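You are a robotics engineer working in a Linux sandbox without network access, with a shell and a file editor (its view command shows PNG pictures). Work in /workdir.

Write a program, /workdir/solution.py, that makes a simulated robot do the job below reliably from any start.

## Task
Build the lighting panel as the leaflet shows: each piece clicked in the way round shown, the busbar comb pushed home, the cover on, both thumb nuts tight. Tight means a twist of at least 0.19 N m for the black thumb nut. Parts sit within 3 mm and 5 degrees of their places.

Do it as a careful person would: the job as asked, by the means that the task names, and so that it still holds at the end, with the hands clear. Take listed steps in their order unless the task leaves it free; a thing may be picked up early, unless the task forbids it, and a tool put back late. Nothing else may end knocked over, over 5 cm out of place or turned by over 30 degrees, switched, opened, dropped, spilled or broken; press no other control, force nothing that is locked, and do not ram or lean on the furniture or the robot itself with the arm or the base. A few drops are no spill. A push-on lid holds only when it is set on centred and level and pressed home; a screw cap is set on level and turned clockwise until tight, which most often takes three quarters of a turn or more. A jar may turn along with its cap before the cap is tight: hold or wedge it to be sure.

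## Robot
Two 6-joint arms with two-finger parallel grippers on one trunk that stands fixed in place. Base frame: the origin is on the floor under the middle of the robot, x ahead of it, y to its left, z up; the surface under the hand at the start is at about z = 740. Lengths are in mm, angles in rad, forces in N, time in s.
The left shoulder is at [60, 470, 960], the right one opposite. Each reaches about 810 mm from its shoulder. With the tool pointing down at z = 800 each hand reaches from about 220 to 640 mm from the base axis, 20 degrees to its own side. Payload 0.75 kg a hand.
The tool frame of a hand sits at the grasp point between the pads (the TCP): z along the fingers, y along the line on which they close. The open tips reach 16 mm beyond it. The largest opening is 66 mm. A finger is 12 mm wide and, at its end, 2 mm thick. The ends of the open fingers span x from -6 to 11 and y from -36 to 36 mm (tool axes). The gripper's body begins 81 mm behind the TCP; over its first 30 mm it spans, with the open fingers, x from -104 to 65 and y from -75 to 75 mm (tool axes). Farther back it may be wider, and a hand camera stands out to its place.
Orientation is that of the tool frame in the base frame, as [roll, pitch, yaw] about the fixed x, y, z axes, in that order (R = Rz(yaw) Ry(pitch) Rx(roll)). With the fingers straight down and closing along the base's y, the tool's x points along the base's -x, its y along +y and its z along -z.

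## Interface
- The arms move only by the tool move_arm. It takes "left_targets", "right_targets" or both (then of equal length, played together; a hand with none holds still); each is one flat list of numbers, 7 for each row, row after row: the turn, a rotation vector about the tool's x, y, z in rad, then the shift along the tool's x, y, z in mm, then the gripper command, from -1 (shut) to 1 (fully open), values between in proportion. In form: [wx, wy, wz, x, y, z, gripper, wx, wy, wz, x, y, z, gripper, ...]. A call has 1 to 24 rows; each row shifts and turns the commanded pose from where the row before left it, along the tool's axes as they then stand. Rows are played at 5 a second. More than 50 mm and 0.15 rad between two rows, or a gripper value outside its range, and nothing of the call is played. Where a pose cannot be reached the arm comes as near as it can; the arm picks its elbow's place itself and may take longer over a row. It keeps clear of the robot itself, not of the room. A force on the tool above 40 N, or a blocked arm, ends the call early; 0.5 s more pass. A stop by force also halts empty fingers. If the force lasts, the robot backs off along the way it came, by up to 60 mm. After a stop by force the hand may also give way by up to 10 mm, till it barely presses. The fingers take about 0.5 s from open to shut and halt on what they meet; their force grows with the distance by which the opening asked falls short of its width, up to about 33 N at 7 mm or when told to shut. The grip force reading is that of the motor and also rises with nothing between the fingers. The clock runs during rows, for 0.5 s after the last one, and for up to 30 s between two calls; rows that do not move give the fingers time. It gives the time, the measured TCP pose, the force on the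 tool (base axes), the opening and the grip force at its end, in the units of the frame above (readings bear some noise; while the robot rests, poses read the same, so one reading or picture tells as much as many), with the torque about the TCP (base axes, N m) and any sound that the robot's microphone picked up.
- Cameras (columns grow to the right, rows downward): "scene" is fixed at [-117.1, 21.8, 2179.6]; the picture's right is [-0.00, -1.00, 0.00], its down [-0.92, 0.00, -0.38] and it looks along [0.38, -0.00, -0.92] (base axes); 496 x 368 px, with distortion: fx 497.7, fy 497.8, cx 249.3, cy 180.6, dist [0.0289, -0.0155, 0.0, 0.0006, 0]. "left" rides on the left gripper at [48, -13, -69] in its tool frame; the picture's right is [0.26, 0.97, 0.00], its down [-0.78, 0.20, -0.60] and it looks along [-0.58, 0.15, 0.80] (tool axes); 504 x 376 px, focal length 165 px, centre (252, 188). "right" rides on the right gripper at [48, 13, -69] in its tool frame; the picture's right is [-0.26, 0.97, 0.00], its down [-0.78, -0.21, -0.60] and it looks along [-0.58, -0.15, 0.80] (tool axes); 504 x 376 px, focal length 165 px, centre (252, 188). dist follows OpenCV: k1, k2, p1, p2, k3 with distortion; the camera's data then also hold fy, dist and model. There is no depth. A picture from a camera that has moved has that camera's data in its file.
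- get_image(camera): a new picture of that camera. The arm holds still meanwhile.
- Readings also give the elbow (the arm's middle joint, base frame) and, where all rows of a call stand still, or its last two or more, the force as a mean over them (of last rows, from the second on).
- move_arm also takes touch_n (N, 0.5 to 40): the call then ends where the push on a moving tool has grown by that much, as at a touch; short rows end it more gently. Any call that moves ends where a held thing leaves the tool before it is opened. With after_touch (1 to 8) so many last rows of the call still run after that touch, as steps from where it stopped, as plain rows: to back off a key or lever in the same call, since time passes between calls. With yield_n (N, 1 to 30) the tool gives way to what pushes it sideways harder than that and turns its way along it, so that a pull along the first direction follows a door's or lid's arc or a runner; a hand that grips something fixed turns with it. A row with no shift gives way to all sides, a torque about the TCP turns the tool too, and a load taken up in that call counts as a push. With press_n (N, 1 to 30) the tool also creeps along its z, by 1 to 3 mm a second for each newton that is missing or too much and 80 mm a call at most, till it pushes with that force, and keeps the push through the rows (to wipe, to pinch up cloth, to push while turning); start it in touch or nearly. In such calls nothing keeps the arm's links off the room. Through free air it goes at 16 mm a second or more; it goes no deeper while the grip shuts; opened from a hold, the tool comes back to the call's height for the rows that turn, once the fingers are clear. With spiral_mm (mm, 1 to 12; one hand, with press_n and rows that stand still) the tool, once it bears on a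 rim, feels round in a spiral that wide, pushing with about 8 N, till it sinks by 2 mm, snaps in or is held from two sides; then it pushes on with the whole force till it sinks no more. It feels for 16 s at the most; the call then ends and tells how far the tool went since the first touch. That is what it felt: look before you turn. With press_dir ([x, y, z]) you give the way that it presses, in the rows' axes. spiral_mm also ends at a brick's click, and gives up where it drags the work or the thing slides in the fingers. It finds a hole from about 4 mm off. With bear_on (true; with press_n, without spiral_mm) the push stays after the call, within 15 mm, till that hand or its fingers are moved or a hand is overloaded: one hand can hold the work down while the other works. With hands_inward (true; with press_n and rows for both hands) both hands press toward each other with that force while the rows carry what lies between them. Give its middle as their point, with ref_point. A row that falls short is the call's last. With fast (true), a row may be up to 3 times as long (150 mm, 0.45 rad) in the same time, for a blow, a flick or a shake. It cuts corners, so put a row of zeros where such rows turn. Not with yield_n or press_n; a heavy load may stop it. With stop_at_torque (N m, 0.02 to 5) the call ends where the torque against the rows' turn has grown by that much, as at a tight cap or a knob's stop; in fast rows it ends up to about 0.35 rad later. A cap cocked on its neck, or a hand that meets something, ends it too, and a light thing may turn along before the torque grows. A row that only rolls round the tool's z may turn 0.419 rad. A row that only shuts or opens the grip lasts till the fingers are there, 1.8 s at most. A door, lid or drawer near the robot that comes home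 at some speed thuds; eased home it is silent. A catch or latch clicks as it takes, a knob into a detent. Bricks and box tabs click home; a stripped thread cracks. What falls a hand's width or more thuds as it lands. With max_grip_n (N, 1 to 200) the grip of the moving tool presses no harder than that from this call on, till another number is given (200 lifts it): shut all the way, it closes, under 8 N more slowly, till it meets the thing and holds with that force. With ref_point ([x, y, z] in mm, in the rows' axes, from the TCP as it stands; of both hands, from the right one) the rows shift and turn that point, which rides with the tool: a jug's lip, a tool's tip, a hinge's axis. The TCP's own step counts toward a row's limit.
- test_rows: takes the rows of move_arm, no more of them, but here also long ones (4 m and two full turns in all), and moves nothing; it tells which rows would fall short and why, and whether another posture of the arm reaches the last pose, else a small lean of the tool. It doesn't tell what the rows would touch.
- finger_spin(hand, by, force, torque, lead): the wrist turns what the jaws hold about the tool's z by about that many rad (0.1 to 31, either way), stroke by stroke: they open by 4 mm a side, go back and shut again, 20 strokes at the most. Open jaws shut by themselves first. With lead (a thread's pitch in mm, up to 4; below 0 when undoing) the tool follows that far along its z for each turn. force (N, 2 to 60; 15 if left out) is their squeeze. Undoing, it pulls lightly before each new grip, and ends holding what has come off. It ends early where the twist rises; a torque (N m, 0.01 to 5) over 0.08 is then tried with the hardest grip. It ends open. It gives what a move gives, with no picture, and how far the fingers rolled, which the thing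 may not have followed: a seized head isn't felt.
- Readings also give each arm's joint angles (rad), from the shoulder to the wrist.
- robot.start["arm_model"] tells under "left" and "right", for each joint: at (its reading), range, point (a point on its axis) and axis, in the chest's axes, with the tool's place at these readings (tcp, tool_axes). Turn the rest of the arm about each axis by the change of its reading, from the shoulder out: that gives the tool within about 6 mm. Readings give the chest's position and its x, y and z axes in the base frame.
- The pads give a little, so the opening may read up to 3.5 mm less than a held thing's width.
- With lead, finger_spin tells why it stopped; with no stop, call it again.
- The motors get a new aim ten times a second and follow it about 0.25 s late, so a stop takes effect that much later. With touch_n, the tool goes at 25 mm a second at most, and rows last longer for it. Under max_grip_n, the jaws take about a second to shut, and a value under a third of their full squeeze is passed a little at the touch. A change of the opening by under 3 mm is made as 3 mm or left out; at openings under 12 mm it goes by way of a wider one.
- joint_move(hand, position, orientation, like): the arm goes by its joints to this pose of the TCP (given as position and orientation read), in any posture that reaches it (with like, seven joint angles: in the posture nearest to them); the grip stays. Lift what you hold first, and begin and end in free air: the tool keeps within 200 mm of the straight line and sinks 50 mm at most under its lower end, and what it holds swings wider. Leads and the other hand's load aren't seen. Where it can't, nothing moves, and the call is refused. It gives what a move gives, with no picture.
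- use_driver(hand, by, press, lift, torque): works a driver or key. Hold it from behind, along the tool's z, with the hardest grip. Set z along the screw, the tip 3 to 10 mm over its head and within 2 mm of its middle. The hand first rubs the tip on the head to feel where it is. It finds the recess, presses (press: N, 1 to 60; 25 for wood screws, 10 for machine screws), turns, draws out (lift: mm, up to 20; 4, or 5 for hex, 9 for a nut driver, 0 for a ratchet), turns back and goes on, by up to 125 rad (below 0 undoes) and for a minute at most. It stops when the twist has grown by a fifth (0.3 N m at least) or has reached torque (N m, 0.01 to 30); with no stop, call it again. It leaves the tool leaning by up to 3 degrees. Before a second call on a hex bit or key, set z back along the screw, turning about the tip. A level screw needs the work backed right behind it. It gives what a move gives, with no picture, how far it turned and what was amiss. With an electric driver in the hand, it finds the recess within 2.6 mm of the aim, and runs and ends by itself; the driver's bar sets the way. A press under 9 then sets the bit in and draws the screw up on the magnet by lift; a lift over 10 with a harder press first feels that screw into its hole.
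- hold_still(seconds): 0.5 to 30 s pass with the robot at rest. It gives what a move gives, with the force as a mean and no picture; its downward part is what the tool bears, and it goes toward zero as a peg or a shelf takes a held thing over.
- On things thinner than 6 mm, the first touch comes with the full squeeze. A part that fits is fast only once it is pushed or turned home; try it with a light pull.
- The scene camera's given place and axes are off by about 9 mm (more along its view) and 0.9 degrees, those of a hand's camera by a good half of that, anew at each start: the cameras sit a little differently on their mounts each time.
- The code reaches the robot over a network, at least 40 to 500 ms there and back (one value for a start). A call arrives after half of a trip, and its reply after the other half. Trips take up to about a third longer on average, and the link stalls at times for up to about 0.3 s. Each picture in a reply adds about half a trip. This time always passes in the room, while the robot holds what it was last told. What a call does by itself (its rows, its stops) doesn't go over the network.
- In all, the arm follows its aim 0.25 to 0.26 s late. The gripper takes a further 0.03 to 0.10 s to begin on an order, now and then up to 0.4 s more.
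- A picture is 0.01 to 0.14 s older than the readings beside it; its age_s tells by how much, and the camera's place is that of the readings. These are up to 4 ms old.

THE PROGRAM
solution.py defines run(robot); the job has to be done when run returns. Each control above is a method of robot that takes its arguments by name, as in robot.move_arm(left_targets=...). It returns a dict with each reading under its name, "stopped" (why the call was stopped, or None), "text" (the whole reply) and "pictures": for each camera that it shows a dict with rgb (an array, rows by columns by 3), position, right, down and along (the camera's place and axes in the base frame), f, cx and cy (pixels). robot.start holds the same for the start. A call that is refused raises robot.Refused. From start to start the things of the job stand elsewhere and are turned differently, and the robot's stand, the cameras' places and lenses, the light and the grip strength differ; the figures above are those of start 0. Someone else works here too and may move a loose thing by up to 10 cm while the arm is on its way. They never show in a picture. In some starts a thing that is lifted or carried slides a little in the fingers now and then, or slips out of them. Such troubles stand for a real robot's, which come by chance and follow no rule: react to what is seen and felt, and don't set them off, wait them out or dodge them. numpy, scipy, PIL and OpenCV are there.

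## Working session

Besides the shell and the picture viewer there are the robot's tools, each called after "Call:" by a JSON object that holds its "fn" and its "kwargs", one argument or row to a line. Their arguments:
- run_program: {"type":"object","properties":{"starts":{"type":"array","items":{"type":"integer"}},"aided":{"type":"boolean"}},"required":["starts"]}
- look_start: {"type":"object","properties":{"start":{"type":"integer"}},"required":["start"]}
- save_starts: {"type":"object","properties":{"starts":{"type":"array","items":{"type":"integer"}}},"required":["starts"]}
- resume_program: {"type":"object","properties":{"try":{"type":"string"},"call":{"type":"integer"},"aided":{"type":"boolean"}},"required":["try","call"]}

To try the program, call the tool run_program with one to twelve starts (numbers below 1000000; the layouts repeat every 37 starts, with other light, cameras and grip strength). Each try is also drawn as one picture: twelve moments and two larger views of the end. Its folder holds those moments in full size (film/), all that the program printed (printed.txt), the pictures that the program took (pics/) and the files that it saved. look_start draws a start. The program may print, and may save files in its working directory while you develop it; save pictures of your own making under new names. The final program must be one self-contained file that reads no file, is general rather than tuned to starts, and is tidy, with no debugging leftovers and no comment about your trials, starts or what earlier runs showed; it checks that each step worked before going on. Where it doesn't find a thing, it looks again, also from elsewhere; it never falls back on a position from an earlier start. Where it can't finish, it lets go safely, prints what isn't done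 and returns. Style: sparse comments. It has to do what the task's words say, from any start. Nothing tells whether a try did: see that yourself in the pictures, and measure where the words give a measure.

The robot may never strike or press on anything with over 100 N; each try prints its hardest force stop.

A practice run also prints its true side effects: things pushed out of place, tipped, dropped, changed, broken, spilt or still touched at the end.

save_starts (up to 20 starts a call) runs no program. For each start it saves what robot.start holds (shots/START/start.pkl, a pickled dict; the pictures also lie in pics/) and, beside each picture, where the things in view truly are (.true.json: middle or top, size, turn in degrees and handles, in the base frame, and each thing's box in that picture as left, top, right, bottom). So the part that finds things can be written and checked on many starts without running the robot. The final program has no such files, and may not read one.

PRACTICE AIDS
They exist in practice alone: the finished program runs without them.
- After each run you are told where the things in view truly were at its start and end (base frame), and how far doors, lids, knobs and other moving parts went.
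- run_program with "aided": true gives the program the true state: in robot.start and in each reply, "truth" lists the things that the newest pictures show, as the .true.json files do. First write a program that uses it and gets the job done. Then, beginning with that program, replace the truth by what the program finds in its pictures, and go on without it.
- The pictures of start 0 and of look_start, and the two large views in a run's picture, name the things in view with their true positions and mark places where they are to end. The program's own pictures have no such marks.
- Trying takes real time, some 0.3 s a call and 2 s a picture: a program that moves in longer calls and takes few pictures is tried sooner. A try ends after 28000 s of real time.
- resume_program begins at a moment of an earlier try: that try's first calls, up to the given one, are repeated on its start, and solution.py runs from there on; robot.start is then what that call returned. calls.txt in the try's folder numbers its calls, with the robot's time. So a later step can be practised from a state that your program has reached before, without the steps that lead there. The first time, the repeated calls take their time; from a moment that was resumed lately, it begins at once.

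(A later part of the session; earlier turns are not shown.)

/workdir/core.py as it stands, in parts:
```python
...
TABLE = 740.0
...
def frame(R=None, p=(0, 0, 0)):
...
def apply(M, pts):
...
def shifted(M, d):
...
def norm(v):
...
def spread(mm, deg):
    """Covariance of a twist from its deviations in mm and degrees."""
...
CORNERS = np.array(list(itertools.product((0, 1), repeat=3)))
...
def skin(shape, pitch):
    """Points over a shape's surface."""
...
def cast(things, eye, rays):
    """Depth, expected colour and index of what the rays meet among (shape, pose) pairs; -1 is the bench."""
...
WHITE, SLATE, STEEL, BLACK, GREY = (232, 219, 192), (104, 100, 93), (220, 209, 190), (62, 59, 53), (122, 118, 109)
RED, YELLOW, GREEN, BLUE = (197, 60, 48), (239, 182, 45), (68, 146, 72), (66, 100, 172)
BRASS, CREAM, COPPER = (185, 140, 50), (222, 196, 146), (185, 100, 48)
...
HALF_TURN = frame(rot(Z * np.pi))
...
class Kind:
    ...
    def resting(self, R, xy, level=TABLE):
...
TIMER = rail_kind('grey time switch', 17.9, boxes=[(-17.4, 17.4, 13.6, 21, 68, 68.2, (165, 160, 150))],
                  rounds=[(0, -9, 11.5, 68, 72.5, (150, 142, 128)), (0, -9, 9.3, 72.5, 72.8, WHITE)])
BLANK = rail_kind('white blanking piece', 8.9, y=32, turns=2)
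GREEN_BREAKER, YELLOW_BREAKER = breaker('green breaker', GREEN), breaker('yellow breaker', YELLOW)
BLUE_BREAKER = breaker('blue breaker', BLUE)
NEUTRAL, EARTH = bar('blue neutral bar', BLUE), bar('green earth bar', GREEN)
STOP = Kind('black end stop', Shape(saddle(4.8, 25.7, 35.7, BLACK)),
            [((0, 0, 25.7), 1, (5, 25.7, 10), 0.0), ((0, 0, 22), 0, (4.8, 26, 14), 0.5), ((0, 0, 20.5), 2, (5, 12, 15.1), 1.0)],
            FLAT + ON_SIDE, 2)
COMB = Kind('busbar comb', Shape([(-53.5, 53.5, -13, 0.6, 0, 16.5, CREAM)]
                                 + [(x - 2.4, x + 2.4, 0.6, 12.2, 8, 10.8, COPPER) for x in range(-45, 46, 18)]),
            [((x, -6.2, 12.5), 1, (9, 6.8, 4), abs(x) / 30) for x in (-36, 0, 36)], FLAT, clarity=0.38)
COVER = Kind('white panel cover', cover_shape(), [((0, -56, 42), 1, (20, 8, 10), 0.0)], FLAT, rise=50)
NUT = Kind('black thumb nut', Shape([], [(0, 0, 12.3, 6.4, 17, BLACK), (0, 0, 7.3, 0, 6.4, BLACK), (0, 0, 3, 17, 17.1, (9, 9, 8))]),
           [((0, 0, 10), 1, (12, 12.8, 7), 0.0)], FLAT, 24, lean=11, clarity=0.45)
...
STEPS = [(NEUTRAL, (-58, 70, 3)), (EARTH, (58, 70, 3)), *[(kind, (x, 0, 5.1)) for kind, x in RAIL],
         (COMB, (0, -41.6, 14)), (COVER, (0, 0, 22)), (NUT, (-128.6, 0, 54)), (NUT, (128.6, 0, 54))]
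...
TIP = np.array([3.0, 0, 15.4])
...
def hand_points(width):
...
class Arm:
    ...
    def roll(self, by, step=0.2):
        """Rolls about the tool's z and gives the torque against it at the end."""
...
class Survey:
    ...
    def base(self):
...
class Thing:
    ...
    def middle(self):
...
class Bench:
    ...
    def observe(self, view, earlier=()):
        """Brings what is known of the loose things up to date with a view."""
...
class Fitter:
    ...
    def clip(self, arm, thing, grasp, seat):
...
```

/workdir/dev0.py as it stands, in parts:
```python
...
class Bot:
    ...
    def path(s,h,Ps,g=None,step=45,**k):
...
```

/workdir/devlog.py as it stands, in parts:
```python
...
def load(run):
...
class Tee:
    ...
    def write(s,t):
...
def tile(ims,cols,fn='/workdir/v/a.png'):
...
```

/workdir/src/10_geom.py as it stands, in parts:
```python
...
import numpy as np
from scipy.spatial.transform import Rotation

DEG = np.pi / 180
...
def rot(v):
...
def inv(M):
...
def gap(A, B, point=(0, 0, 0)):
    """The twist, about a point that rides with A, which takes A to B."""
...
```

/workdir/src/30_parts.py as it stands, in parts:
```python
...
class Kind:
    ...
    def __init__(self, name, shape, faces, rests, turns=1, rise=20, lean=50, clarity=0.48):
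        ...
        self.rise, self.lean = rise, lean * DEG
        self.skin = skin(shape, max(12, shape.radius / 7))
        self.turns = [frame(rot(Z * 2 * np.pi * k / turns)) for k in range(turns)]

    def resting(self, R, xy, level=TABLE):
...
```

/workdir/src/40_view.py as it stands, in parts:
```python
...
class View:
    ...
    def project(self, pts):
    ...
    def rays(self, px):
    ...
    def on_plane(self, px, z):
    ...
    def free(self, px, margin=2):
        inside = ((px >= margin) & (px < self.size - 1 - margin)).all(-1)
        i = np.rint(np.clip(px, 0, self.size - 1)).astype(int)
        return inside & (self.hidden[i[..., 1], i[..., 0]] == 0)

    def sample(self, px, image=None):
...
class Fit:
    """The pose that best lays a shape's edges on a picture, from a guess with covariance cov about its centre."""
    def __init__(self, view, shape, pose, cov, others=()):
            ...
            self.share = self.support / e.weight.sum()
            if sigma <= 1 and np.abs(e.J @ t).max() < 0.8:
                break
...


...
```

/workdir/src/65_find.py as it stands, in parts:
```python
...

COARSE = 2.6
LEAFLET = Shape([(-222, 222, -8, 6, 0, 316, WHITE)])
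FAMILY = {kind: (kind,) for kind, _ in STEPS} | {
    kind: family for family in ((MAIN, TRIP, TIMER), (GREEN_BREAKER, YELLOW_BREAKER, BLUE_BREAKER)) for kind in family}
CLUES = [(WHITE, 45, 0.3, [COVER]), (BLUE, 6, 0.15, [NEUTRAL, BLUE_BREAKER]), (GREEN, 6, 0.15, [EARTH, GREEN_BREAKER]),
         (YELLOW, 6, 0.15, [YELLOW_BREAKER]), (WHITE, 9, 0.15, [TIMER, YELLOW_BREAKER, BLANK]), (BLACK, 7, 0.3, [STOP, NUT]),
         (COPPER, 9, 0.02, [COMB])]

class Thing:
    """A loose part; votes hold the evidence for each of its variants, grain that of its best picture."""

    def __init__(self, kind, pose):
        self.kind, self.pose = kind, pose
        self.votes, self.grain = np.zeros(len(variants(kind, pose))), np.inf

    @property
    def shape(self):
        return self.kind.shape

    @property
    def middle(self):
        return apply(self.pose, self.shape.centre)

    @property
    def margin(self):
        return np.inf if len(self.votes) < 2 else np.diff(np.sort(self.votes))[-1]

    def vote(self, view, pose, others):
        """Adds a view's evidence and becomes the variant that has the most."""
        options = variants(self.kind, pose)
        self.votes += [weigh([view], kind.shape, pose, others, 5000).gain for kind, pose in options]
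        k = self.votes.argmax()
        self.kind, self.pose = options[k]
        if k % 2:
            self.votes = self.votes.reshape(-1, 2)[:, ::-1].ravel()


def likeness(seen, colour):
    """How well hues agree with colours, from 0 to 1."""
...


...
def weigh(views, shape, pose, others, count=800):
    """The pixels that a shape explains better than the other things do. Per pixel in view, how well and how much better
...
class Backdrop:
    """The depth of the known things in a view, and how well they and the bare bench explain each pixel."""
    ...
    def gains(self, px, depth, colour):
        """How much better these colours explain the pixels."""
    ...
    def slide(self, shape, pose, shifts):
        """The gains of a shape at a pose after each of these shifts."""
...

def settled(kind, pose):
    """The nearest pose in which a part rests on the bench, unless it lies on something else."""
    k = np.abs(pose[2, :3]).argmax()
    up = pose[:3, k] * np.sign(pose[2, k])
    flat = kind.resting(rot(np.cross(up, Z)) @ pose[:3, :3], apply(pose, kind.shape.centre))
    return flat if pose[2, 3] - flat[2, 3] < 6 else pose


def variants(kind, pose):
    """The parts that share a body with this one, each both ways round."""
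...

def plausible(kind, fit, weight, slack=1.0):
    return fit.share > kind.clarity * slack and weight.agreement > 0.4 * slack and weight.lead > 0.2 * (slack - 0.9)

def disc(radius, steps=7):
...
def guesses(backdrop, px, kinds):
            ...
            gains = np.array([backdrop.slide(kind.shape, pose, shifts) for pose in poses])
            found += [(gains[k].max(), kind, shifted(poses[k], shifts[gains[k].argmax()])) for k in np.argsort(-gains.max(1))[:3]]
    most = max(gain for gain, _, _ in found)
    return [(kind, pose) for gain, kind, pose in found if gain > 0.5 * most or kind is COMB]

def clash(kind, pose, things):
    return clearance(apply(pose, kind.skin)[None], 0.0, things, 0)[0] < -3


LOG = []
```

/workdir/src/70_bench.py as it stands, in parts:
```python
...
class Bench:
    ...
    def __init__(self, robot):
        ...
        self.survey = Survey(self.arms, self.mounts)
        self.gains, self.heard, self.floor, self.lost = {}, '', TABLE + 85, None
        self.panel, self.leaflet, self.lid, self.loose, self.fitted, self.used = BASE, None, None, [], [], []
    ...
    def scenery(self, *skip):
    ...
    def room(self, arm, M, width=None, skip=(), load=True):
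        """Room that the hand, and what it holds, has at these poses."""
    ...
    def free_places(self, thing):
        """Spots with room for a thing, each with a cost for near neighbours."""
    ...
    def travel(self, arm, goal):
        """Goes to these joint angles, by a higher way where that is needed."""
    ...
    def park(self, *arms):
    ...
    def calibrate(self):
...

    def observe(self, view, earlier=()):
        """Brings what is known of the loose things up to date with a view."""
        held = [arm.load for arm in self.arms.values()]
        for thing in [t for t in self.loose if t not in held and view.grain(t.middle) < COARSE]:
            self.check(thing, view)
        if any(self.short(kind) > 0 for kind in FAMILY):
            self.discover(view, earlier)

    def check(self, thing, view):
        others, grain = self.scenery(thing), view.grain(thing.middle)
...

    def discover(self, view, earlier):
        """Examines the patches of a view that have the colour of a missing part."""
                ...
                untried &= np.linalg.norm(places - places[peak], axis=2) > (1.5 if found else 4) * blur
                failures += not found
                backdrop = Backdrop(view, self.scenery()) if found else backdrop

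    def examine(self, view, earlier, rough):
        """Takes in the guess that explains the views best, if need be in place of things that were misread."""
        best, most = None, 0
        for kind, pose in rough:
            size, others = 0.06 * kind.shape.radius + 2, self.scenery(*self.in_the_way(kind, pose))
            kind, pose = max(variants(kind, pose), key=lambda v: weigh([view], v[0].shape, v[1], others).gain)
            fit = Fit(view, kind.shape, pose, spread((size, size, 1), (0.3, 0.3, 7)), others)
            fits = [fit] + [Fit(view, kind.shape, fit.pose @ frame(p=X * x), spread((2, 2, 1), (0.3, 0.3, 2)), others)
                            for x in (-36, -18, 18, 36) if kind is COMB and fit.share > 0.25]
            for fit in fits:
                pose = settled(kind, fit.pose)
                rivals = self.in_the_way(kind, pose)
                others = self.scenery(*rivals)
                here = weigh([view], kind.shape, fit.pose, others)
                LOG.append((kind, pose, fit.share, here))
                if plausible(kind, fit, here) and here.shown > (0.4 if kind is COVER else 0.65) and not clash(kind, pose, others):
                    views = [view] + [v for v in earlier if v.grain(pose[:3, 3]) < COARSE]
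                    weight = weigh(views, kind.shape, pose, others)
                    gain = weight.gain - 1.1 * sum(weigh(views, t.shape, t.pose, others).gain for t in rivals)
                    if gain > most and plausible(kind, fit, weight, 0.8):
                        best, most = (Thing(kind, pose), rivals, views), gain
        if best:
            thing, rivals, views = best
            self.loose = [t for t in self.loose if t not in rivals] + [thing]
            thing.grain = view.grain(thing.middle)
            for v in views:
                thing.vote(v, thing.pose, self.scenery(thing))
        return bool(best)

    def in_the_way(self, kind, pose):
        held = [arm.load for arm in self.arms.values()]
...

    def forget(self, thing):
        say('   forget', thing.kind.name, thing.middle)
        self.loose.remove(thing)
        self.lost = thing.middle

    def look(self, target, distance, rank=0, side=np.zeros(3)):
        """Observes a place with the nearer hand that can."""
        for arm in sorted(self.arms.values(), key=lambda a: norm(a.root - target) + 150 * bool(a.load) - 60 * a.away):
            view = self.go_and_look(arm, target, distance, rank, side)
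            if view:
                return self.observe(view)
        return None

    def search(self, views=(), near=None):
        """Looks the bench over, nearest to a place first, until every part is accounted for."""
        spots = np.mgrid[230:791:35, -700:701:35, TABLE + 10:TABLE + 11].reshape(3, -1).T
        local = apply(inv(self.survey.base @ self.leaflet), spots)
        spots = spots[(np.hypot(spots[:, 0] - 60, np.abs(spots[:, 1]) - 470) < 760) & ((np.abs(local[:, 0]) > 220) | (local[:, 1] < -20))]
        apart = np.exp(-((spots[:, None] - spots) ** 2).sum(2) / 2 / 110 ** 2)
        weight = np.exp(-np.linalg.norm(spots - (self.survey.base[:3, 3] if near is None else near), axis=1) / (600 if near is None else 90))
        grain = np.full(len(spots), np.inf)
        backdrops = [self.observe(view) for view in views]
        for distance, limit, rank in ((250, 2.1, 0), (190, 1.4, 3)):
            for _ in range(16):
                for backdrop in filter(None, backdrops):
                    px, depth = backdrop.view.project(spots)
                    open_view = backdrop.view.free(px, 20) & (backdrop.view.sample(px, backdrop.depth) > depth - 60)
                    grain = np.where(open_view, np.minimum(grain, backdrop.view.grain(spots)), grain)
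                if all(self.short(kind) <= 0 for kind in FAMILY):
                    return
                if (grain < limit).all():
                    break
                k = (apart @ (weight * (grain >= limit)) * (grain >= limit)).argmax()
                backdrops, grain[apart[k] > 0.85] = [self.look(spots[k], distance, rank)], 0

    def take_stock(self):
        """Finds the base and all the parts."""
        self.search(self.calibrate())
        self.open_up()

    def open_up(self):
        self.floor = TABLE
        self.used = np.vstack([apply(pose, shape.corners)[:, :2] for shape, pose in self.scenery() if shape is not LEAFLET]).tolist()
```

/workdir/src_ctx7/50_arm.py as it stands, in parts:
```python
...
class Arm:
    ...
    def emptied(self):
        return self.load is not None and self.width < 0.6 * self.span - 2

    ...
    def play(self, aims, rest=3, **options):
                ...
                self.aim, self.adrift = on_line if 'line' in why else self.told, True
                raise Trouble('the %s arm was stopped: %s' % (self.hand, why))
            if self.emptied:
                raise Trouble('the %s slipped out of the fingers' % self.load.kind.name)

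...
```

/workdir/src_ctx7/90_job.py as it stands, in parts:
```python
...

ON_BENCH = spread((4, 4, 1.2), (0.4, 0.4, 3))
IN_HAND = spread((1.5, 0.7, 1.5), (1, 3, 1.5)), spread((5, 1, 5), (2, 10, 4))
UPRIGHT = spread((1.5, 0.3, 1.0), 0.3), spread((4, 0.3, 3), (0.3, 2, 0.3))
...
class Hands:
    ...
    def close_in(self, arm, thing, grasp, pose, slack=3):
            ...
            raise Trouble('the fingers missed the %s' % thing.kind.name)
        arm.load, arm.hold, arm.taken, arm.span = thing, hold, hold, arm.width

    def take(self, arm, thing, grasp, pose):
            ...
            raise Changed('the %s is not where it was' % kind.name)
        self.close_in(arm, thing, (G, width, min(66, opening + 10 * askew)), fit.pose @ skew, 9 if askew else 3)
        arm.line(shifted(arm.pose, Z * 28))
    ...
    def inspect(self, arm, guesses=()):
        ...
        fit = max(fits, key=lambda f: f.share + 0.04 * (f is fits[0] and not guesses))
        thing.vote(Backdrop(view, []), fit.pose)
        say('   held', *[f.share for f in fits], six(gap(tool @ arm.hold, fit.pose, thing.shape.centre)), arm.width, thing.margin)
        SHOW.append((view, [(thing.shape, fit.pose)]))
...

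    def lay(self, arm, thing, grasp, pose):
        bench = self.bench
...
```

```bash
cd /workdir && python3 - <<'E'
import sys; sys.path.insert(0,'tools')
from ed import sub
s=open('src/70_bench.py').read()
a=s.index("    def examine(self"); b=s.index("    def in_the_way(")
s=s[:a]+'''    def examine(self, view, earlier, rough):
        """Takes in the guess that explains the views best, if need be in place of things that were misread."""
        best, most = None, 0
        for kind, pose in rough:
            size, others = 0.06 * kind.shape.radius + 2, self.scenery(*self.in_the_way(kind, pose))
            kind, pose = max(variants(kind, pose), key=lambda v: weigh([view], v[0].shape, v[1], others, 400).gain)
            fit = Fit(view, kind.shape, pose, spread((size, size, 1), (0.3, 0.3, 7)), others)
            if fit.share < kind.clarity:
                continue
            pose = settled(kind, fit.pose)
            rivals = self.in_the_way(kind, pose)
            others = self.scenery(*rivals)
            here = weigh([view], kind.shape, fit.pose, others)
            if plausible(kind, fit, here) and here.shown > (0.4 if kind is COVER else 0.65) and not clash(kind, pose, others):
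                views = [view] + [v for v in earlier if v.grain(pose[:3, 3]) < COARSE]
                weight = weigh(views, kind.shape, pose, others)
                gain = weight.gain * fit.share - 1.03 * sum(
                    max(0, weigh(views, t.shape, t.pose, others).gain) * Fit(view, t.shape, t.pose, ON_BENCH, others).share for t in rivals)
                if gain > most and plausible(kind, fit, weight, 0.8):
                    best, most = (Thing(kind, pose), rivals, views), gain
        if not best:
            return None
        thing, rivals, views = best
        self.loose = [t for t in self.loose if t not in rivals] + [thing]
        thing.grain, thing.looks = view.grain(thing.middle), max([t.looks for t in rivals], default=0)
        for v in views:
            thing.vote(v, thing.pose, self.scenery(thing))
        return thing

'''+s[b:]
open('src/70_bench.py','w').write(s)
sub('src/70_bench.py',"""                failures += not found
                backdrop = Backdrop(view, self.scenery()) if found else backdrop
""","""                failures += not found
                if found:
                    self.examine(view, earlier, lookalikes(found, view))
                    backdrop = Backdrop(view, self.scenery())
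""")
a=s.index("    def check(self"); s=open('src/70_bench.py').read(); b=s.index("    def discover(self")
s=s[:a]+'''    def check(self, thing, view, earlier):
        others, grain = self.scenery(thing), view.grain(thing.middle)
        if weigh([view], thing.shape, thing.pose, others).shown < (0.3 if thing.kind is COVER else 0.6):
            return
        thing.looks += 1
        if (thing.looks < 3 or grain < 0.7 * thing.grain) and self.examine(view, earlier, lookalikes(thing, view)):
            return
        fit = Fit(view, thing.shape, thing.pose, ON_BENCH, others)
        if not plausible(thing.kind, fit, weigh([view], thing.shape, fit.pose, others), 0.65):
            self.forget(thing)
        else:
            thing.vote(view, settled(thing.kind, fit.pose) if grain < 1.3 * thing.grain else thing.pose, others)
            thing.grain = min(grain, thing.grain)

'''+s[b:]
open('src/70_bench.py','w').write(s)
sub('src/70_bench.py',"""        for thing in [t for t in self.loose if t not in held and view.grain(t.middle) < COARSE]:
            self.check(thing, view)
""","""        for thing in list(self.loose):
            if thing in self.loose and thing not in held and view.grain(thing.middle) < COARSE:
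                self.check(thing, view, earlier)
""")
sub('src/90_job.py',"ON_BENCH = spread((4, 4, 1.2), (0.4, 0.4, 3))\n","")
sub('src/65_find.py',"COARSE = 2.6\n","COARSE = 2.6\nON_BENCH = spread((4, 4, 1.2), (0.4, 0.4, 3))\n")
sub('src/65_find.py',"self.votes, self.grain = np.zeros(len(variants(kind, pose))), np.inf","self.votes, self.grain, self.looks = np.zeros(len(variants(kind, pose))), np.inf, 0")
sub('src/65_find.py',"        self.votes += [weigh([view], kind.shape, pose, others, 5000).gain for kind, pose in options]",
"        if self.margin < 1500:\n            self.votes += [weigh([view], kind.shape, pose, others, 5000).gain for kind, pose in options]")
sub('src/65_find.py',"""            found += [(gains[k].max(), kind, shifted(poses[k], shifts[gains[k].argmax()])) for k in np.argsort(-gains.max(1))[:3]]
""","""            best = gains.max(1)
            peaks = np.flatnonzero((best >= np.roll(best, 1)) & (best >= np.roll(best, -1)))
            found += [(best[k], kind, shifted(poses[k], shifts[gains[k].argmax()])) for k in peaks[np.argsort(-best[peaks])[:2]]]
""")
sub('src/65_find.py',"def clash(",'''def lookalikes(thing, view):
    """Other kinds and poses that would show much the same outline."""
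    kind, pose = thing.kind, thing.pose
    if kind is COMB:
        return [(kind, pose @ frame(p=X * x)) for x in (-36, -18, 18, 36)]
    if len(FAMILY[kind]) == 1:
        return []
    other = YELLOW_BREAKER if kind in FAMILY[TIMER] else TIMER
    if abs(pose[2, 0]) < 0.9:
        return [(other, pose @ frame(p=X * x)) for x in (-9, 9)]
    top = view.project(thing.middle + Z * kind.shape.bounds[1, 0])[0]
    return [(other, other.resting(pose[:3, :3], view.on_plane(top, TABLE + 2 * other.shape.bounds[1, 0])[0]))]


def clash(''')
sub('src/65_find.py',"LOG = []\n","")
sub('src/65_find.py',"""(BLUE, 6, 0.15, [NEUTRAL, BLUE_BREAKER]), (GREEN, 6, 0.15, [EARTH, GREEN_BREAKER]),
         (YELLOW, 6, 0.15, [YELLOW_BREAKER]), (WHITE, 9, 0.15, [TIMER, YELLOW_BREAKER, BLANK]), (BLACK, 7, 0.3, [STOP, NUT]),
         (COPPER""","""(WHITE, 9, 0.3, [TIMER, YELLOW_BREAKER, BLANK]), (BLUE, 6, 0.15, [NEUTRAL, BLUE_BREAKER]),
         (GREEN, 6, 0.15, [EARTH, GREEN_BREAKER]), (YELLOW, 6, 0.15, [YELLOW_BREAKER]), (BLACK, 7, 0.3, [STOP, NUT]),
         (COPPER""")
sub('src/40_view.py',"            if sigma <= 1 and np.abs(e.J @ t).max() < 0.8:","            if sigma <= 1 and np.abs(e.J @ t).max() < 0.8 or self.share < 0.1:")
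sub('src/40_view.py',"""        inside = ((px >= margin) & (px < self.size - 1 - margin)).all(-1)
        i = np.rint(np.clip(px, 0, self.size - 1)).astype(int)
        return inside & (self.hidden[i[..., 1], i[..., 0]] == 0)
""","""        x, y, (w, h) = px[..., 0], px[..., 1], self.size - 1 - margin
        inside = (x >= margin) & (x < w) & (y >= margin) & (y < h)
        return inside & (self.hidden[(y * inside + 0.5).astype(int), (x * inside + 0.5).astype(int)] == 0)
""")
E
./build.sh; cd tools; export OMP_NUM_THREADS=1 OPENBLAS_NUM_THREADS=1; time python3 sv6.py
```

```text
042_start1 views 17 / 25 ok 16 [] missing [] cpu 15 margins [20, 25, 102, 135, 221, 231]
042_start2 views 17 / 43 ok 16 [] missing ['yellow breaker'] cpu 16 margins [24, 33, 139, 268]
042_start3 views 14 / 14 ok 15 ['e trip?switch:25'] missing ['yellow breaker'] cpu 12 [- breaker] margins [25, 50, 193, 208, 242]
042_start6 views 23 / 44 ok 15 [' breaker@[ 472. -260.](n switch 9)'] missing ['blue breaker'] cpu 22 0:[' breaker@[ 472. -260.](n switch 9)'] margins [0, 21, 27, 223]
042_start4 views 29 / 42 ok 16 [] missing [] cpu 33 8:['tral bar@[743. 312.](tral bar 10)'] margins [44, 63, 161, 248, 290]
042_start9 views 17 / 43 ok 16 [] missing [] cpu 17 margins [38, 64, 85, 141, 194]
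042_start7 views 19 / 20 ok 16 ['switch?switch:0'] missing [] cpu 18 margins [0, 12, 72, 97, 225, 254, 295]
042_start10 views 16 / 44 ok 16 [] missing [] cpu 24 2:[' breaker@[ 497. -174.](n switch 20)'] margins [16, 27, 81, 267, 295]
real	1m34.133s
user	2m41.363s
sys	0m1.276s
```

```bash
cd /workdir/tools; export OMP_NUM_THREADS=1 OPENBLAS_NUM_THREADS=1; cat > z8.py <<'E'
from sv6 import *
b,V,T=survey('042_start6'); b.loose=[]; ims=[]
for j,v in enumerate(V[:36]):
    b.observe(v,V[:j])
    th=[t for t in b.loose if norm(t.middle-T[4].middle)<15][0]
    w=weigh([v],th.shape,th.pose,b.scenery(th))
    if v.grain(th.middle)<COARSE and w.shown>.6:
        print(j,th.kind.name,th.looks,'g%.1f %.1f'%(v.grain(th.middle),th.grain),np.array(w),np.array(weigh([v],T[4].shape,T[4].pose,b.scenery(th))),np.array(weigh([v],T[4].shape,T[4].pose@HALF_TURN,b.scenery(th))))
        ims.append(crop(v,th.middle,things=[(th.shape,th.pose)]))
b,V,T=survey('042_start2'); b.loose=[]
for j,v in enumerate(V[:17]): b.observe(v,V[:j])
for t in b.loose:
    if 'breaker' in t.kind.name: print(t.kind.name,t.middle.round(),t.looks)
for t in T:
    if 'breaker' in t.kind.name: print('T',t.kind.name,t.middle.round())
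tile(ims,6)
E
python3 z8.py
```

```text
0 yellow breaker 0 g2.2 2.2 [646.03   0.68   0.27   0.92] [642.16   0.67   0.26   0.76] [564.12   0.64   0.22   0.76]
22 yellow breaker 1 g1.6 2.2 [-131.29    0.47   -0.17    0.71] [-29.41   0.64  -0.02   0.9 ] [-181.34    0.5    -0.14    0.77]
28 yellow breaker 2 g1.4 2.2 [-242.28    0.69   -0.09    0.99] [-78.02   0.72  -0.02   0.95] [-378.67    0.62   -0.12    0.88]
33 yellow breaker 3 g2.3 2.2 [-89.01   0.7   -0.05   0.99] [-20.88   0.71  -0.01   1.  ] [-131.13    0.65   -0.06    0.95]
   forget yellow breaker [ 472.9 -260.5  778.3]
34 red main switch 3 g1.7 1.4 [-5.73  0.76 -0.    1.  ] [-18.65   0.76  -0.01   1.  ] [-294.65    0.66   -0.11    0.95]
blue breaker [410. -53. 778.] 3
blue breaker [ 434. -225.  778.] 1
green breaker [ 452. -102.  778.] 4
green breaker [ 313. -206.  778.] 0
T green breaker [ 312. -206.  778.]
T green breaker [ 450. -100.  778.]
T yellow breaker [ 377. -293.  778.]
T blue breaker [408. -53. 778.]
T blue breaker [ 436. -223.  778.]
```

View /workdir/v/a.png

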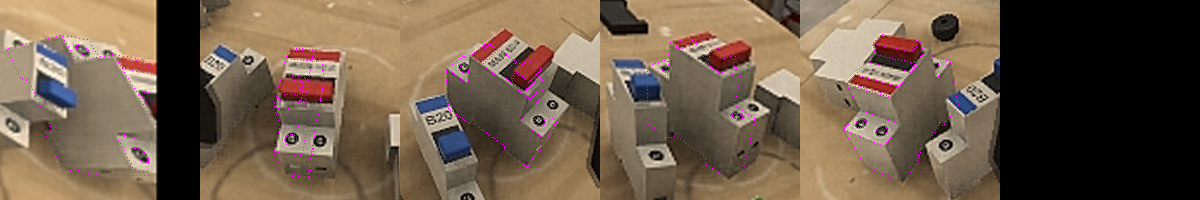

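```bash
cd /workdir && python3 - <<'E'
import sys; sys.path.insert(0,'tools')
from ed import sub
sub('src/30_parts.py',"""        self.skin = skin(shape, max(12, shape.radius / 7))
""","""        self.skin = skin(shape, max(12, shape.radius / 7))
        self.flesh = np.vstack([self.skin, *(shape.lo + (shape.hi - shape.lo) * (0.25 + 0.5 * corner) for corner in CORNERS)])
""")
sub('src/65_find.py',"apply(pose, kind.skin)[None], 0.0, things, 0)[0] < -3","apply(pose, kind.flesh)[None], 0.0, things, 0)[0] < -3")
sub('src/70_bench.py',"fit.pose, others), 0.65):","fit.pose, others), 0.65 if grain < 1.3 * thing.grain else 0.5):")
E
./build.sh; cd tools; export OMP_NUM_THREADS=1 OPENBLAS_NUM_THREADS=1; time python3 sv6.py
```

```text
042_start1 views 17 / 25 ok 16 [] missing [] cpu 18 margins [20, 25, 102, 135, 221, 231]
042_start2 views 24 / 43 ok 16 [] missing [] cpu 27 margins [139, 141, 247, 268, 279]
042_start3 views 14 / 14 ok 15 ['e trip?switch:25'] missing ['yellow breaker'] cpu 13 [- breaker] margins [25, 50, 193, 208, 242]
042_start4 views 29 / 42 ok 16 [] missing [] cpu 36 8:['tral bar@[743. 312.](tral bar 10)'] margins [44, 63, 161, 248, 290]
042_start6 views 29 / 44 ok 16 [] missing [] cpu 33 margins [21, 26]
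042_start9 views 17 / 43 ok 16 [] missing [] cpu 17 margins [38, 64, 85, 141, 194]
042_start7 views 19 / 20 ok 16 ['switch?switch:0'] missing [] cpu 18 margins [0, 12, 72, 97, 225, 254, 295]
042_start10 views 16 / 44 ok 16 [] missing [] cpu 23 2:[' breaker@[ 497. -174.](n switch 20)'] margins [16, 27, 81, 267, 295]
real	1m47.872s
user	3m10.283s
sys	0m1.160s
```

```bash
cd /workdir && sed -n '/== step 14/,$p' runs/042_start2/log.txt | grep -v 'hover\|nudged\|wriggle' | cut -c1-150 | awk '!/stroke/ || (NR%8==0)' | head -60; python3 tools/calls.py 042_start2 0 1074 1081 | cut -c1-140
```

```text
 == step 14 black thumb nut call 710 view 86 cpu 180
  takeR setR takeL fitL 145 cost 4.8 call 710 tilt 10.0 room 50.69
   look 0.77 0.71 1.0 [-1.7 -0.3  0.7  0.  -0.  -0.2] inf
   in [-0.2  0.6  0.5  0.  -0.3 -0.2] width 24.6 25.6
   held 0.6 0.61 [ 0.1  0.  -0.2  0.   0.  -0. ] 24.6 inf
  setR takeL fitL 200 cost 4.14 call 719 tilt 9.7 room 45.59
   held 0.59 0.59 [-0.  -0.   0.1  0.   0.  -0. ] 24.4 inf
   down 1 [ 3.2  0.5  1.2  0.6 -0.3 -0.3] [0.8 0.6 5.9]
  takeL fitL 153 cost 0.68 call 726 tilt 0.0 room 37.56
   look 0.7 0.59 1.0 [ 0.1 -0.9  0.2 -0.   0.   0. ] inf
   in [-0.8  0.4 -0.3  0.4  0.1 -0.2] width 23.1 25.6
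   held 0.64 0.7 [-0.2 -0.1 -0.  -1.4  1.4  0. ] 23.1 inf
  fitL 200 cost 0.29 call 736 tilt 2.22 room 69.54
   held 0.61 0.62 [-0.   0.1 -0.   0.   0.   0. ] 23.1 inf
   panel 0.65 [ 0.9 -0.  -0.6 -0.  -0.  -0.1] miss [ 1.   0.5 39.7 -0.   0.2 -0.3]
   held 0.59 0.6 [-0.  0.  0. -0.  0.  0.] 23.1 inf
   panel 0.65 [ 0.8 -0.1 -0.8 -0.1 -0.1 -0.1] miss [ 0.3  0.1 25.5  0.1  0.2 -0.2]
   bear 1.5 [0.  0.  8.5] [ 0.3  0.7 13.4  0.1  0.1 -0.1] [-1.   1.4 12.5]
   bear 1.5 [-1.3 -1.   8.7] [ 0.4 -0.2 13.4  0.3 -0.1 -0.3] [-2.1  2.4  8.8]
   bear 1.5 [-1.4 -1.3  3.6] [-0.7 -0.4  5.4 -0.1  0.2 -0.1] [ 2.  -0.7  7.4]
   bear 1.5 [-1.4 -1.3  0.4] [-0.8 -0.3  5.3 -0.   0.2 -0.1] [-1.   0.5 11.8]
   stroke 2 [4.  8.3 4.7] 23.1 [ 1.1 -1.2  1.1]
   stroke 10 [ 8.7  9.5 13.5] 24.6 [ 0.5 -2.2  2.1]
   stroke 18 [ 7.3  4.8 14. ] 24.9 [ 0.3 -2.3  2.6]
   stroke 26 [ 6.7 11.5 15.7] 24.0 [ 0.3 -2.6  3. ]
   stroke 34 [13.6  7.  14.3] 24.2 [ 0.6 -2.   2.7]
   stroke 42 [27.1 21.5 43.2] 23.3 [-0.1 -1.5  3.1]
   placed 0.52 [-1.  -0.2  1.1 -0.1  0.5 -0. ]
 == step 15 black thumb nut call 1033 view 94 cpu 184
  takeR setR takeR fitR 170 cost 6.7 call 1033 tilt 30.0 room 35.34
   look 0.75 0.6 1.0 [-0.4 -2.6  0.3  0.  -0.   0.5] inf
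   in [ 0.5 -0.5  0.2 -0.1 -0.   0. ] width 23.1 25.6
   held 0.61 0.64 [ 0.8  0.6 -1.2 -0.  -0.  -0. ] 23.3 inf
  setR takeR fitR 200 cost 5.74 call 1045 tilt 29.93 room 98.46
   held 0.63 0.66 [-0.   0.  -0.1 -0.   0.  -0. ] 23.1 inf
   down 1 [ 3.7 -0.8  0.6 -0.2 -0.3  0.1] [-5.  -5.   4.8]
  takeR fitR 147 cost 2.31 call 1053 tilt 5.0 room 83.1
   look 0.68 0.65 1.0 [-0.1  0.7 -0.1  0.   0.   0.1] inf
   in [-0.8 -0.1 -0.3 -0.1  0.1 -0.5] width 23.1 25.6
   held 0.63 0.68 [ 0.7 -3.3 -0.4  1.3  0.4 -0. ] 23.1 inf
  fitR 200 cost 2.14 call 1062 tilt 6.42 room 30.37
   held 0.71 0.74 [ 0.1  0.2 -0.3 -0.1 -0.  -0. ] 23.1 inf
   panel 0.66 [ 0.   0.3 -0.4  0.1  0.   0.1] miss [ 3.6  2.1 35.9  0.1 -0.7 -0.5]
   held 0.7 0.74 [ 0.1  0.  -0.2 -1.6 -0.  -0. ] 23.1 inf
   panel 0.65 [ 0.1  0.5 -0.5  0.1  0.   0.1] miss [ 1.1  0.4 27.2 -0.3 -2.3 -0. ]
   bear 1.5 [0.  0.  8.5] [ 1.6 -0.9  7.2 -0.  -0.2 -0.1] [-1.6 -1.9  1.8]
   bear 1.5 [0.  0.  2.2] [ 1.3 -0.4  6.1 -0.  -0.1 -0.2] [0.  0.5 8.9]
   bear 1.5 [ 1.3 -0.4  1.1] [ 1.2 -0.3  6.   0.2  0.1 -0.3] [ 1.8  2.4 10.5]
TROUBLE the nut is not on its stud 1080
  takeR fitR 156 cost 2.4 call 1080 tilt 5.28 room 26.93
   forget black thumb nut [419.7  -3.6 807.8]
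TROUBLE the black thumb nut is not as it was 1082
   forget busbar comb [140.8 220.8 748.3]
FAILED Traceback (most recent call last):
. File "solution.py", line 12, in run
.   F.advance(); save(F.bench,'_%d'%F.step); nv=dump_views(nv)
.   ~~~~~~~~~^^
. File "/workdir/core.py", line 2079, in advance
.   plan = self.plan(kind, at, failures)
. File "/workdir/core.py", line 1953, in plan
1074 move_a r 5 t2169 [422.5  -6.5 828.2] F [-2. -2.  2.] w 23.1  
1075 move_a r 5 t2171 [423.   -6.2 827.1] F [0. 0. 9.] w 23.1  
1076 move_a r 5 t2173 [423.   -6.2 827. ] F [ 2.  2. 10.] w 23.1  
1077 move_a r 2 t2174 [421.4  -8.  820.5] F [-1.  0.  2.] w 33.0  
1078 move_a r 4 t2176 [422.6 -10.8 817. ] F [-5. -6.  0.] w 33.2  
1079 move_a r 4 t2177 [424.4  -9.4 817.8] F [ 4.  5. -1.] w 33.0  
1080 move_a r 1 t2178 [428.9 -12.6 818.1] F [ 5.  3. -0.] w 16.5  
1081 move_a r 14 t2184 [424.2  -7.8 868.8] F [ 0. -0.  1.] w 66.0  
```

```bash
cd /workdir && python3 - <<'E'
import sys; sys.path.insert(0,'tools')
from ed import sub
def cut(fn,a,b,new):
    s=open(fn).read(); i=s.index(a); j=s.index(b,i); open(fn,'w').write(s[:i]+new+s[j:])
open('tools/ed.py','a').write('''def cut(fn,a,b,new):
    fn='/workdir/'+fn; s=open(fn).read(); i=s.index(a); j=s.index(b,i) if b else len(s); open(fn,'w').write(s[:i]+new+s[j:])
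''')
sub('src/10_geom.py',"from scipy.spatial","from scipy.optimize import linear_sum_assignment\nfrom scipy.spatial")
cut('src/65_find.py',"    @property\n    def margin","def likeness",'''    @property
    def margin(self):
        return np.inf if self.votes.size < 2 else np.diff(np.sort(self.votes.ravel()))[-1]

    @property
    def doubt(self):
        lies_flat = norm(self.pose - settled(self.kind, self.pose)) < 1e-3 and apply(self.pose, self.shape.corners)[:, 2].min() < TABLE + 1
        return ON_BENCH if lies_flat else spread(3, 3)

    def vote(self, view, others):
        if self.margin < 1500:
            self.votes += np.reshape([weigh([view], kind.shape, pose, others, 5000).gain for kind, pose in variants(self.kind, self.pose)],
                                     self.votes.shape)

    def become(self, kind):
        """Takes a kind of its family, the way round that has the most votes."""
        self.kind, votes = kind, self.votes[FAMILY[kind].index(kind)]
        if votes[-1] > votes[0] + 25:
            self.pose, self.votes = self.pose @ HALF_TURN, self.votes[:, ::-1].copy()


''')
sub('src/65_find.py',"self.votes, self.grain, self.looks = np.zeros(len(variants(kind, pose))), np.inf, 0","self.votes, self.grain, self.looks = np.zeros(len(variants(kind, pose))).reshape(len(FAMILY[kind]), -1), np.inf, 0")
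cut('src/65_find.py',"def settled(","def variants",'''def settled(kind, pose):
    """The nearest pose in which a part lies flat on the bench, unless it leans or lies on something else."""
    k, middle = np.abs(pose[2, :3]).argmax(), apply(pose, kind.shape.centre)
    up = pose[:3, k] * np.sign(pose[2, k])
    flat = kind.resting(rot(np.cross(up, Z) * np.arccos(min(up[2], 1)) / max(norm(up[:2]), 1e-9)) @ pose[:3, :3], middle)
    return flat if middle[2] - apply(flat, kind.shape.centre)[2] < 5 and up[2] > np.cos(5 * DEG) else pose


''')
sub('src/65_find.py',"def lookalikes(",'''def tumbles(kind):
    """Orientations all round, with those on a face among them."""
    if kind is NUT:
        ups = [(np.sin(a), 0, np.cos(a)) for a in np.arange(0, 181, 15) * DEG]
    else:
        ups = [(np.sin(a) * np.cos(b), np.sin(a) * np.sin(b), np.cos(a)) for a in np.arange(0, 41 if kind is COVER else 181, 18) * DEG
               for b in np.linspace(0, 2 * np.pi, max(1, 4 * round(5 * np.sin(a))), False) if b < 6.28 / len(kind.turns)]
    tilts = [Rotation.align_vectors([Z], [up])[0].as_matrix() for up in ups]
    return [rot(Z * a * DEG) @ R for R in tilts for a in range(0, 360, 18)]


class Relief:
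    """The heights of the things round a place."""

    def __init__(self, things, middle, radius):
        self.corner, steps = middle[:2] - radius, np.arange(0, 2 * radius, 2.0)
        self.places = np.dstack([*np.meshgrid(steps + self.corner[0], steps + self.corner[1], indexing='ij'), np.zeros((len(steps),) * 2)])
        eye = np.r_[middle[:2], 2e4]
        depth = cast(things, eye, (self.places.reshape(-1, 3) - eye) / 2e4)[0]
        self.places[..., 2] = cv2.dilate(2e4 - depth.reshape(len(steps), -1), np.ones((2, 2)))

    def drop(self, pts, shifts):
        """Sets the heights of level shifts so that the points come to lie on the things."""
        i, j = (np.clip((pts[:, k] + shifts[:, k, None] - self.corner[k]) / 2, 0, len(self.places) - 1).astype(int) for k in (0, 1))
        return np.c_[shifts[:, :2], (self.places[i, j, 2] - pts[:, 2]).max(1)]


def fallen_guesses(kind, backdrops, relief, middle):
    """Rough poses, any way up, in which a part would lie near a place and explain the views."""
    pts, shifts, found = skin(kind.shape, max(5, kind.shape.radius / 15)), disc(0.5 * kind.shape.radius + 8, 5), []
    for R in tumbles(kind):
        pose = frame(R, middle - R @ kind.shape.centre)
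        lower = apply(pose, pts)
        moves = relief.drop(lower[lower[:, 2] < middle[2] + 3], shifts)
        found.append((backdrops[0].slide(kind.shape, pose, moves), pose, moves))
    found = sorted(found, key=lambda f: -f[0].max())[:max(100, len(found) // 5)]
    found = [(gains + sum(b.slide(kind.shape, pose, moves) for b in backdrops[1:]), pose, moves) for gains, pose, moves in found]
    poses = [shifted(pose, moves[gains.argmax()]) for gains, pose, moves in sorted(found, key=lambda f: -f[0].max())]
    flat = [pose for pose in poses if np.abs(pose[2, :3]).max() > 0.999]
    return poses[:14] + flat[:8]


def fit_all(views, shape, pose, cov, others):
    """The pose that suits several views, and the mean share of its edges that they show."""
    for _ in range(2):
        fits = []
        for view in views:
            fits.append(Fit(view, shape, pose, cov, others))
            if fits[-1].share > 0.25:
                pose, cov = fits[-1].pose, np.linalg.inv(np.linalg.inv(cov) + fits[-1].info / 4) + spread(1.0, 0.7)
    return pose, np.average([fit.share for fit in fits], weights=[fit.edges.weight.sum() + 1e-6 for fit in fits])


def lookalikes(''')
sub('src/65_find.py',"""def plausible(kind, fit, weight, slack=1.0):
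    return fit.share >""","""def plausible(kind, share, weight, slack=1.0):
    return share >""")
sub('src/65_find.py',"""    if len(FAMILY[kind]) == 1:
        return []""","""    if len(FAMILY[kind]) == 1 or thing.doubt is not ON_BENCH or abs(pose[2, 1]) > 0.1:
        return []""")
sub('src/65_find.py',"    if kind is COMB:\n        return [(kind, pose @","    if kind is COMB and thing.doubt is ON_BENCH:\n        return [(kind, pose @")

cut('src/70_bench.py',"    def observe(self","    def discover(",'''    def sort_out(self, family):
        """Shares the kinds of a family that are still to be fitted out among its things, by their votes."""
        things = [t for t in self.loose if t.kind in family]
        slots = [family.index(kind) for kind, _ in STEPS[len(self.fitted):] if kind in family]
        votes = np.reshape([t.votes.max(1) - t.votes.max() + 25 * (np.array(family) == t.kind) for t in things], (-1, len(family)))
        given = dict(zip(*linear_sum_assignment(-votes[:, slots])))
        for i, thing in enumerate(things):
            thing.become(family[slots[given[i]] if i in given else votes[i].argmax()])

    def observe(self, view, earlier=(), discover=True):
        """Brings what is known of the loose things up to date with a view."""
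        held = [arm.load for arm in self.arms.values()]
        for thing in list(self.loose):
            if thing in self.loose and thing not in held and view.grain(thing.middle) < COARSE:
                self.check(thing, view, earlier)
        if discover and any(self.short(kind) > 0 for kind in FAMILY):
            self.discover(view, earlier)
        for family in set(FAMILY.values()):
            self.sort_out(family)

    def check(self, thing, view, earlier):
        others, grain = self.scenery(thing), view.grain(thing.middle)
        if weigh([view], thing.shape, thing.pose, others).shown < (0.3 if thing.kind is COVER else 0.6):
            return
        thing.looks += 1
        if (thing.looks < 3 or grain < 0.7 * thing.grain) and self.examine(view, earlier, lookalikes(thing, view)):
            return
        fit, sharp = Fit(view, thing.shape, thing.pose, thing.doubt, others), grain < 1.3 * thing.grain
        if not plausible(thing.kind, fit.share, weigh([view], thing.shape, fit.pose, others), 0.65 if sharp else 0.5):
            return self.forget(thing)
        thing.pose, thing.grain = settled(thing.kind, fit.pose) if sharp else thing.pose, min(grain, thing.grain)
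        thing.vote(view, others)

''')
sub('src/70_bench.py',"plausible(kind, fit, here)","plausible(kind, fit.share, here)")
sub('src/70_bench.py',"plausible(kind, fit, weight, 0.8)","plausible(kind, fit.share, weight, 0.8)")
sub('src/70_bench.py',"Fit(view, t.shape, t.pose, ON_BENCH, others)","Fit(view, t.shape, t.pose, t.doubt, others)")
cut('src/70_bench.py',"        if not best:\n            return None","    def in_the_way",'''        return best and self.admit(*best)

    def admit(self, thing, rivals, views):
        self.loose = [t for t in self.loose if t not in rivals] + [thing]
        thing.grain, thing.looks = views[0].grain(thing.middle), max([t.looks for t in rivals], default=0)
        for view in views:
            thing.vote(view, self.scenery(thing))
        return thing

''')
cut('src/70_bench.py',"    def look(self","    def open_up",'''    def look(self, target, distance, rank=0, side=np.zeros(3)):
        """A view of a place by the nearer hand that can give one, in a list that is empty if neither can."""
        for arm in sorted(self.arms.values(), key=lambda a: norm(a.root - target) + 150 * bool(a.load) - 60 * a.away):
            view = self.go_and_look(arm, target, distance, rank, side)
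            if view:
                return [view]
        return []

    def search(self, kinds, near=None, views=()):
        """Looks the bench over, nearest to a place first, until these kinds of part are accounted for."""
        spots = np.mgrid[230:791:35, -700:701:35, TABLE + 10:TABLE + 11].reshape(3, -1).T
        local = apply(inv(self.survey.base @ self.leaflet), spots)
        spots = spots[(np.hypot(spots[:, 0] - 60, np.abs(spots[:, 1]) - 470) < 760) & ((np.abs(local[:, 0]) > 220) | (local[:, 1] < -20))]
        apart = np.exp(-((spots[:, None] - spots) ** 2).sum(2) / 2 / 110 ** 2)
        weight = np.exp(-np.linalg.norm(spots - (self.survey.base[:3, 3] if near is None else near), axis=1) / (600 if near is None else 90))
        grain = np.full(len(spots), np.inf)
        for distance, limit, rank in ((250, 2.1, 0), (190, 1.4, 3)):
            earlier = []
            for _ in range(16 if near is None else 6):
                for view in views:
                    self.observe(view, earlier)
                    earlier.append(view)
                    px, depth = view.project(spots)
                    open_view = view.free(px, 20) & (cast(self.scenery(), view.pose[:3, 3], view.rays(px))[0] > depth - 60)
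                    grain = np.where(open_view, np.minimum(grain, view.grain(spots)), grain)
                views = []
                if all(self.short(kind) <= 0 for kind in kinds):
                    return
                if (grain < limit).all():
                    break
                k = (apart @ (weight * (grain >= limit)) * (grain >= limit)).argmax()
                views, grain[apart[k] > 0.85] = self.look(spots[k], distance, rank), 0

    def retrieve(self, kind, near):
        """Looks round a place for a part that has fallen, and may lie any way up and on other things."""
        for offset in (0 * X, -120 * X, 140 * Y, -140 * Y, 120 * X):
            spot = np.r_[(near + offset)[:2], TABLE + 20]
            views = [view for side in (0 * X, Y - 0.4 * X, -Y - 0.4 * X) for view in self.look(spot, 170 + kind.shape.radius, 0, 0.7 * side)]
            for view in views:
                self.observe(view, discover=False)
            if views and self.rummage(kind, views, spot):
                return self.sort_out(FAMILY[kind])

    def rummage(self, kind, views, spot):
        others = self.scenery()
        backdrops, relief = [Backdrop(view, others) for view in views], Relief(others, spot, 260)
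        places, clue, count = relief.places + Z * 10, 0, 0.7
        colours = [kind.shape.colour[0]] + [colour for colour, *_, kinds in CLUES if kind in kinds]
        for backdrop in backdrops:
            view = backdrop.view
            like = np.max([likeness(view.hue, np.multiply(colour, shade)) for colour in colours for shade in (1, 0.7)], axis=0)
            px, depth = view.project(places)
            seen = view.free(px) & (view.grain(places) < COARSE) & (view.sample(px, backdrop.depth) > depth - 10)
            clue, count = clue + view.sample(px, np.float32(np.maximum(like - backdrop.like, 0))) * seen, count + seen
        clue = cv2.GaussianBlur(clue / count * (places[..., 0] > 200) * (places[..., 2] < TABLE + 100), (0, 0), kind.shape.radius / 6 + 2)
        best, most = None, 0
        for _ in range(4):
            middle = places[np.unravel_index(clue.argmax(), clue.shape)]
            clue[np.linalg.norm((places - middle)[..., :2], axis=2) < kind.shape.radius + 10] = 0
            backdrops.sort(key=lambda b: -b.view.free(b.view.project(middle + disc(kind.shape.radius))[0]).mean() / b.view.grain(middle))
            views = [b.view for b in backdrops]
            for pose in fallen_guesses(kind, backdrops, relief, middle):
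                pose, share = fit_all(views, kind.shape, pose, spread(0.06 * kind.shape.radius + 2, 8), others)
                weight = weigh(views, kind.shape, pose, others)
                LOG.append((pose, share, weight))
                if plausible(kind, share, weight, 0.92) and weight.gain * share > most and not clash(kind, pose, others):
                    best, most = pose, weight.gain * share
            if best is not None:
                return self.admit(Thing(kind, settled(kind, best)), [], views)
        return None

    def take_stock(self):
        """Finds the base and all the parts, and looks at the fronts of those that could be mistaken."""
        self.search(FAMILY, views=self.calibrate())
        for thing in list(self.loose):
            if thing in self.loose and thing.margin < 120:
                for view in self.look(thing.middle, 170, 0, thing.pose[:3, 2] * [1, 1, 0]):
                    self.observe(view)
        self.open_up()

''')
sub('src/70_bench.py',"        self.loose.remove(thing)\n        self.lost = thing.middle","        self.loose.remove(thing)\n        self.lost[FAMILY[thing.kind]] = thing.middle, fell")
sub('src/70_bench.py',"def forget(self, thing):","def forget(self, thing, fell=False):")
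sub('src/70_bench.py',"{}, '', TABLE + 85, None","{}, '', TABLE + 85, {}")
sub('src/70_bench.py',"            return self.forget(thing)","            return self.forget(thing, thing.doubt is not ON_BENCH)")
open('src/65_find.py','a').write('LOG = []\n\n\n')

# arms
sub('src/50_arm.py',"return self.load is not None and self.width < 0.6 * self.span - 2","return self.load is not None and not self.span[0] < self.width < self.span[1]")
sub('src/50_arm.py',"""                raise Trouble('the %s arm was stopped: %s' % (self.hand, why))
            if self.emptied:
                raise Trouble('the %s slipped out of the fingers' % self.load.kind.name)""","""                if 'left the tool' in why:
                    self.span = 0, 0
                if not self.emptied:
                    raise Trouble('the %s arm was stopped: %s' % (self.hand, why))
            if self.emptied:
                raise Changed('the %s slipped' % self.load.kind.name)""")
sub('src/90_job.py',"thing, hold, hold, arm.width","thing, hold, hold, (width - 5, max(width, arm.width) + 3)")
cut('src/90_job.py',"        fit = Fit(view, thing.shape, thing.pose, ON_BENCH","        self.close_in(arm, thing, (G",'''        fit = Fit(view, thing.shape, thing.pose, thing.doubt, bench.scenery(thing))
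        weight = weigh([view], thing.shape, fit.pose, bench.scenery(thing))
        say('   look', fit.share, np.array(weight), six(gap(before, fit.pose)), thing.margin)
        SHOW.append((view, [(thing.shape, fit.pose)]))
        if not plausible(kind, fit.share, weight, 0.65):
            bench.forget(thing, thing.doubt is not ON_BENCH)
            raise Changed('the %s is not where it was' % kind.name)
''')
sub('src/90_job.py',"        thing.vote(Backdrop(view, []), fit.pose)\n","        thing.pose = fit.pose\n        thing.vote(view, bench.scenery(thing))\n        bench.sort_out(FAMILY[kind])\n")
sub('src/90_job.py',"    def lay(self",'''    def shed(self, arm):
        """Lowers whatever is in the fingers onto a free spot and lets go."""
        bench, thing = self.bench, arm.load
        arm.span = -1, 70
        low = min(apply(thing.pose, thing.kind.skin)[:, 2].min(), apply(arm.pose, hand_points(arm.width))[:, 2].min())
        moves = [np.r_[(p - thing.middle)[:2], p[2] + 6 - low] for p in [np.r_[thing.middle[:2], TABLE]] + [p for p, _ in bench.free_places(thing)]]
        M = np.array([shifted(arm.pose, move) for move in sorted(moves, key=norm)])
        for goal in M[(arm.room(M) > 2) & (bench.room(arm, M) > 1.5)][:1]:
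            bench.park(bench.other(arm))
            bench.travel(arm, arm.raised(arm.solve(goal), 35))
            for height in range(28, -5, -8):
                arm.nudge(apply(goal, TIP) + Z * height, TIP)
                if apply(arm.pose, TIP)[2] > apply(goal, TIP)[2] + height + 4:
                    break
        bench.forget(thing, True)
        self.release(arm, 25)

    def lay(self''')
E
```

```text
(no output)
```

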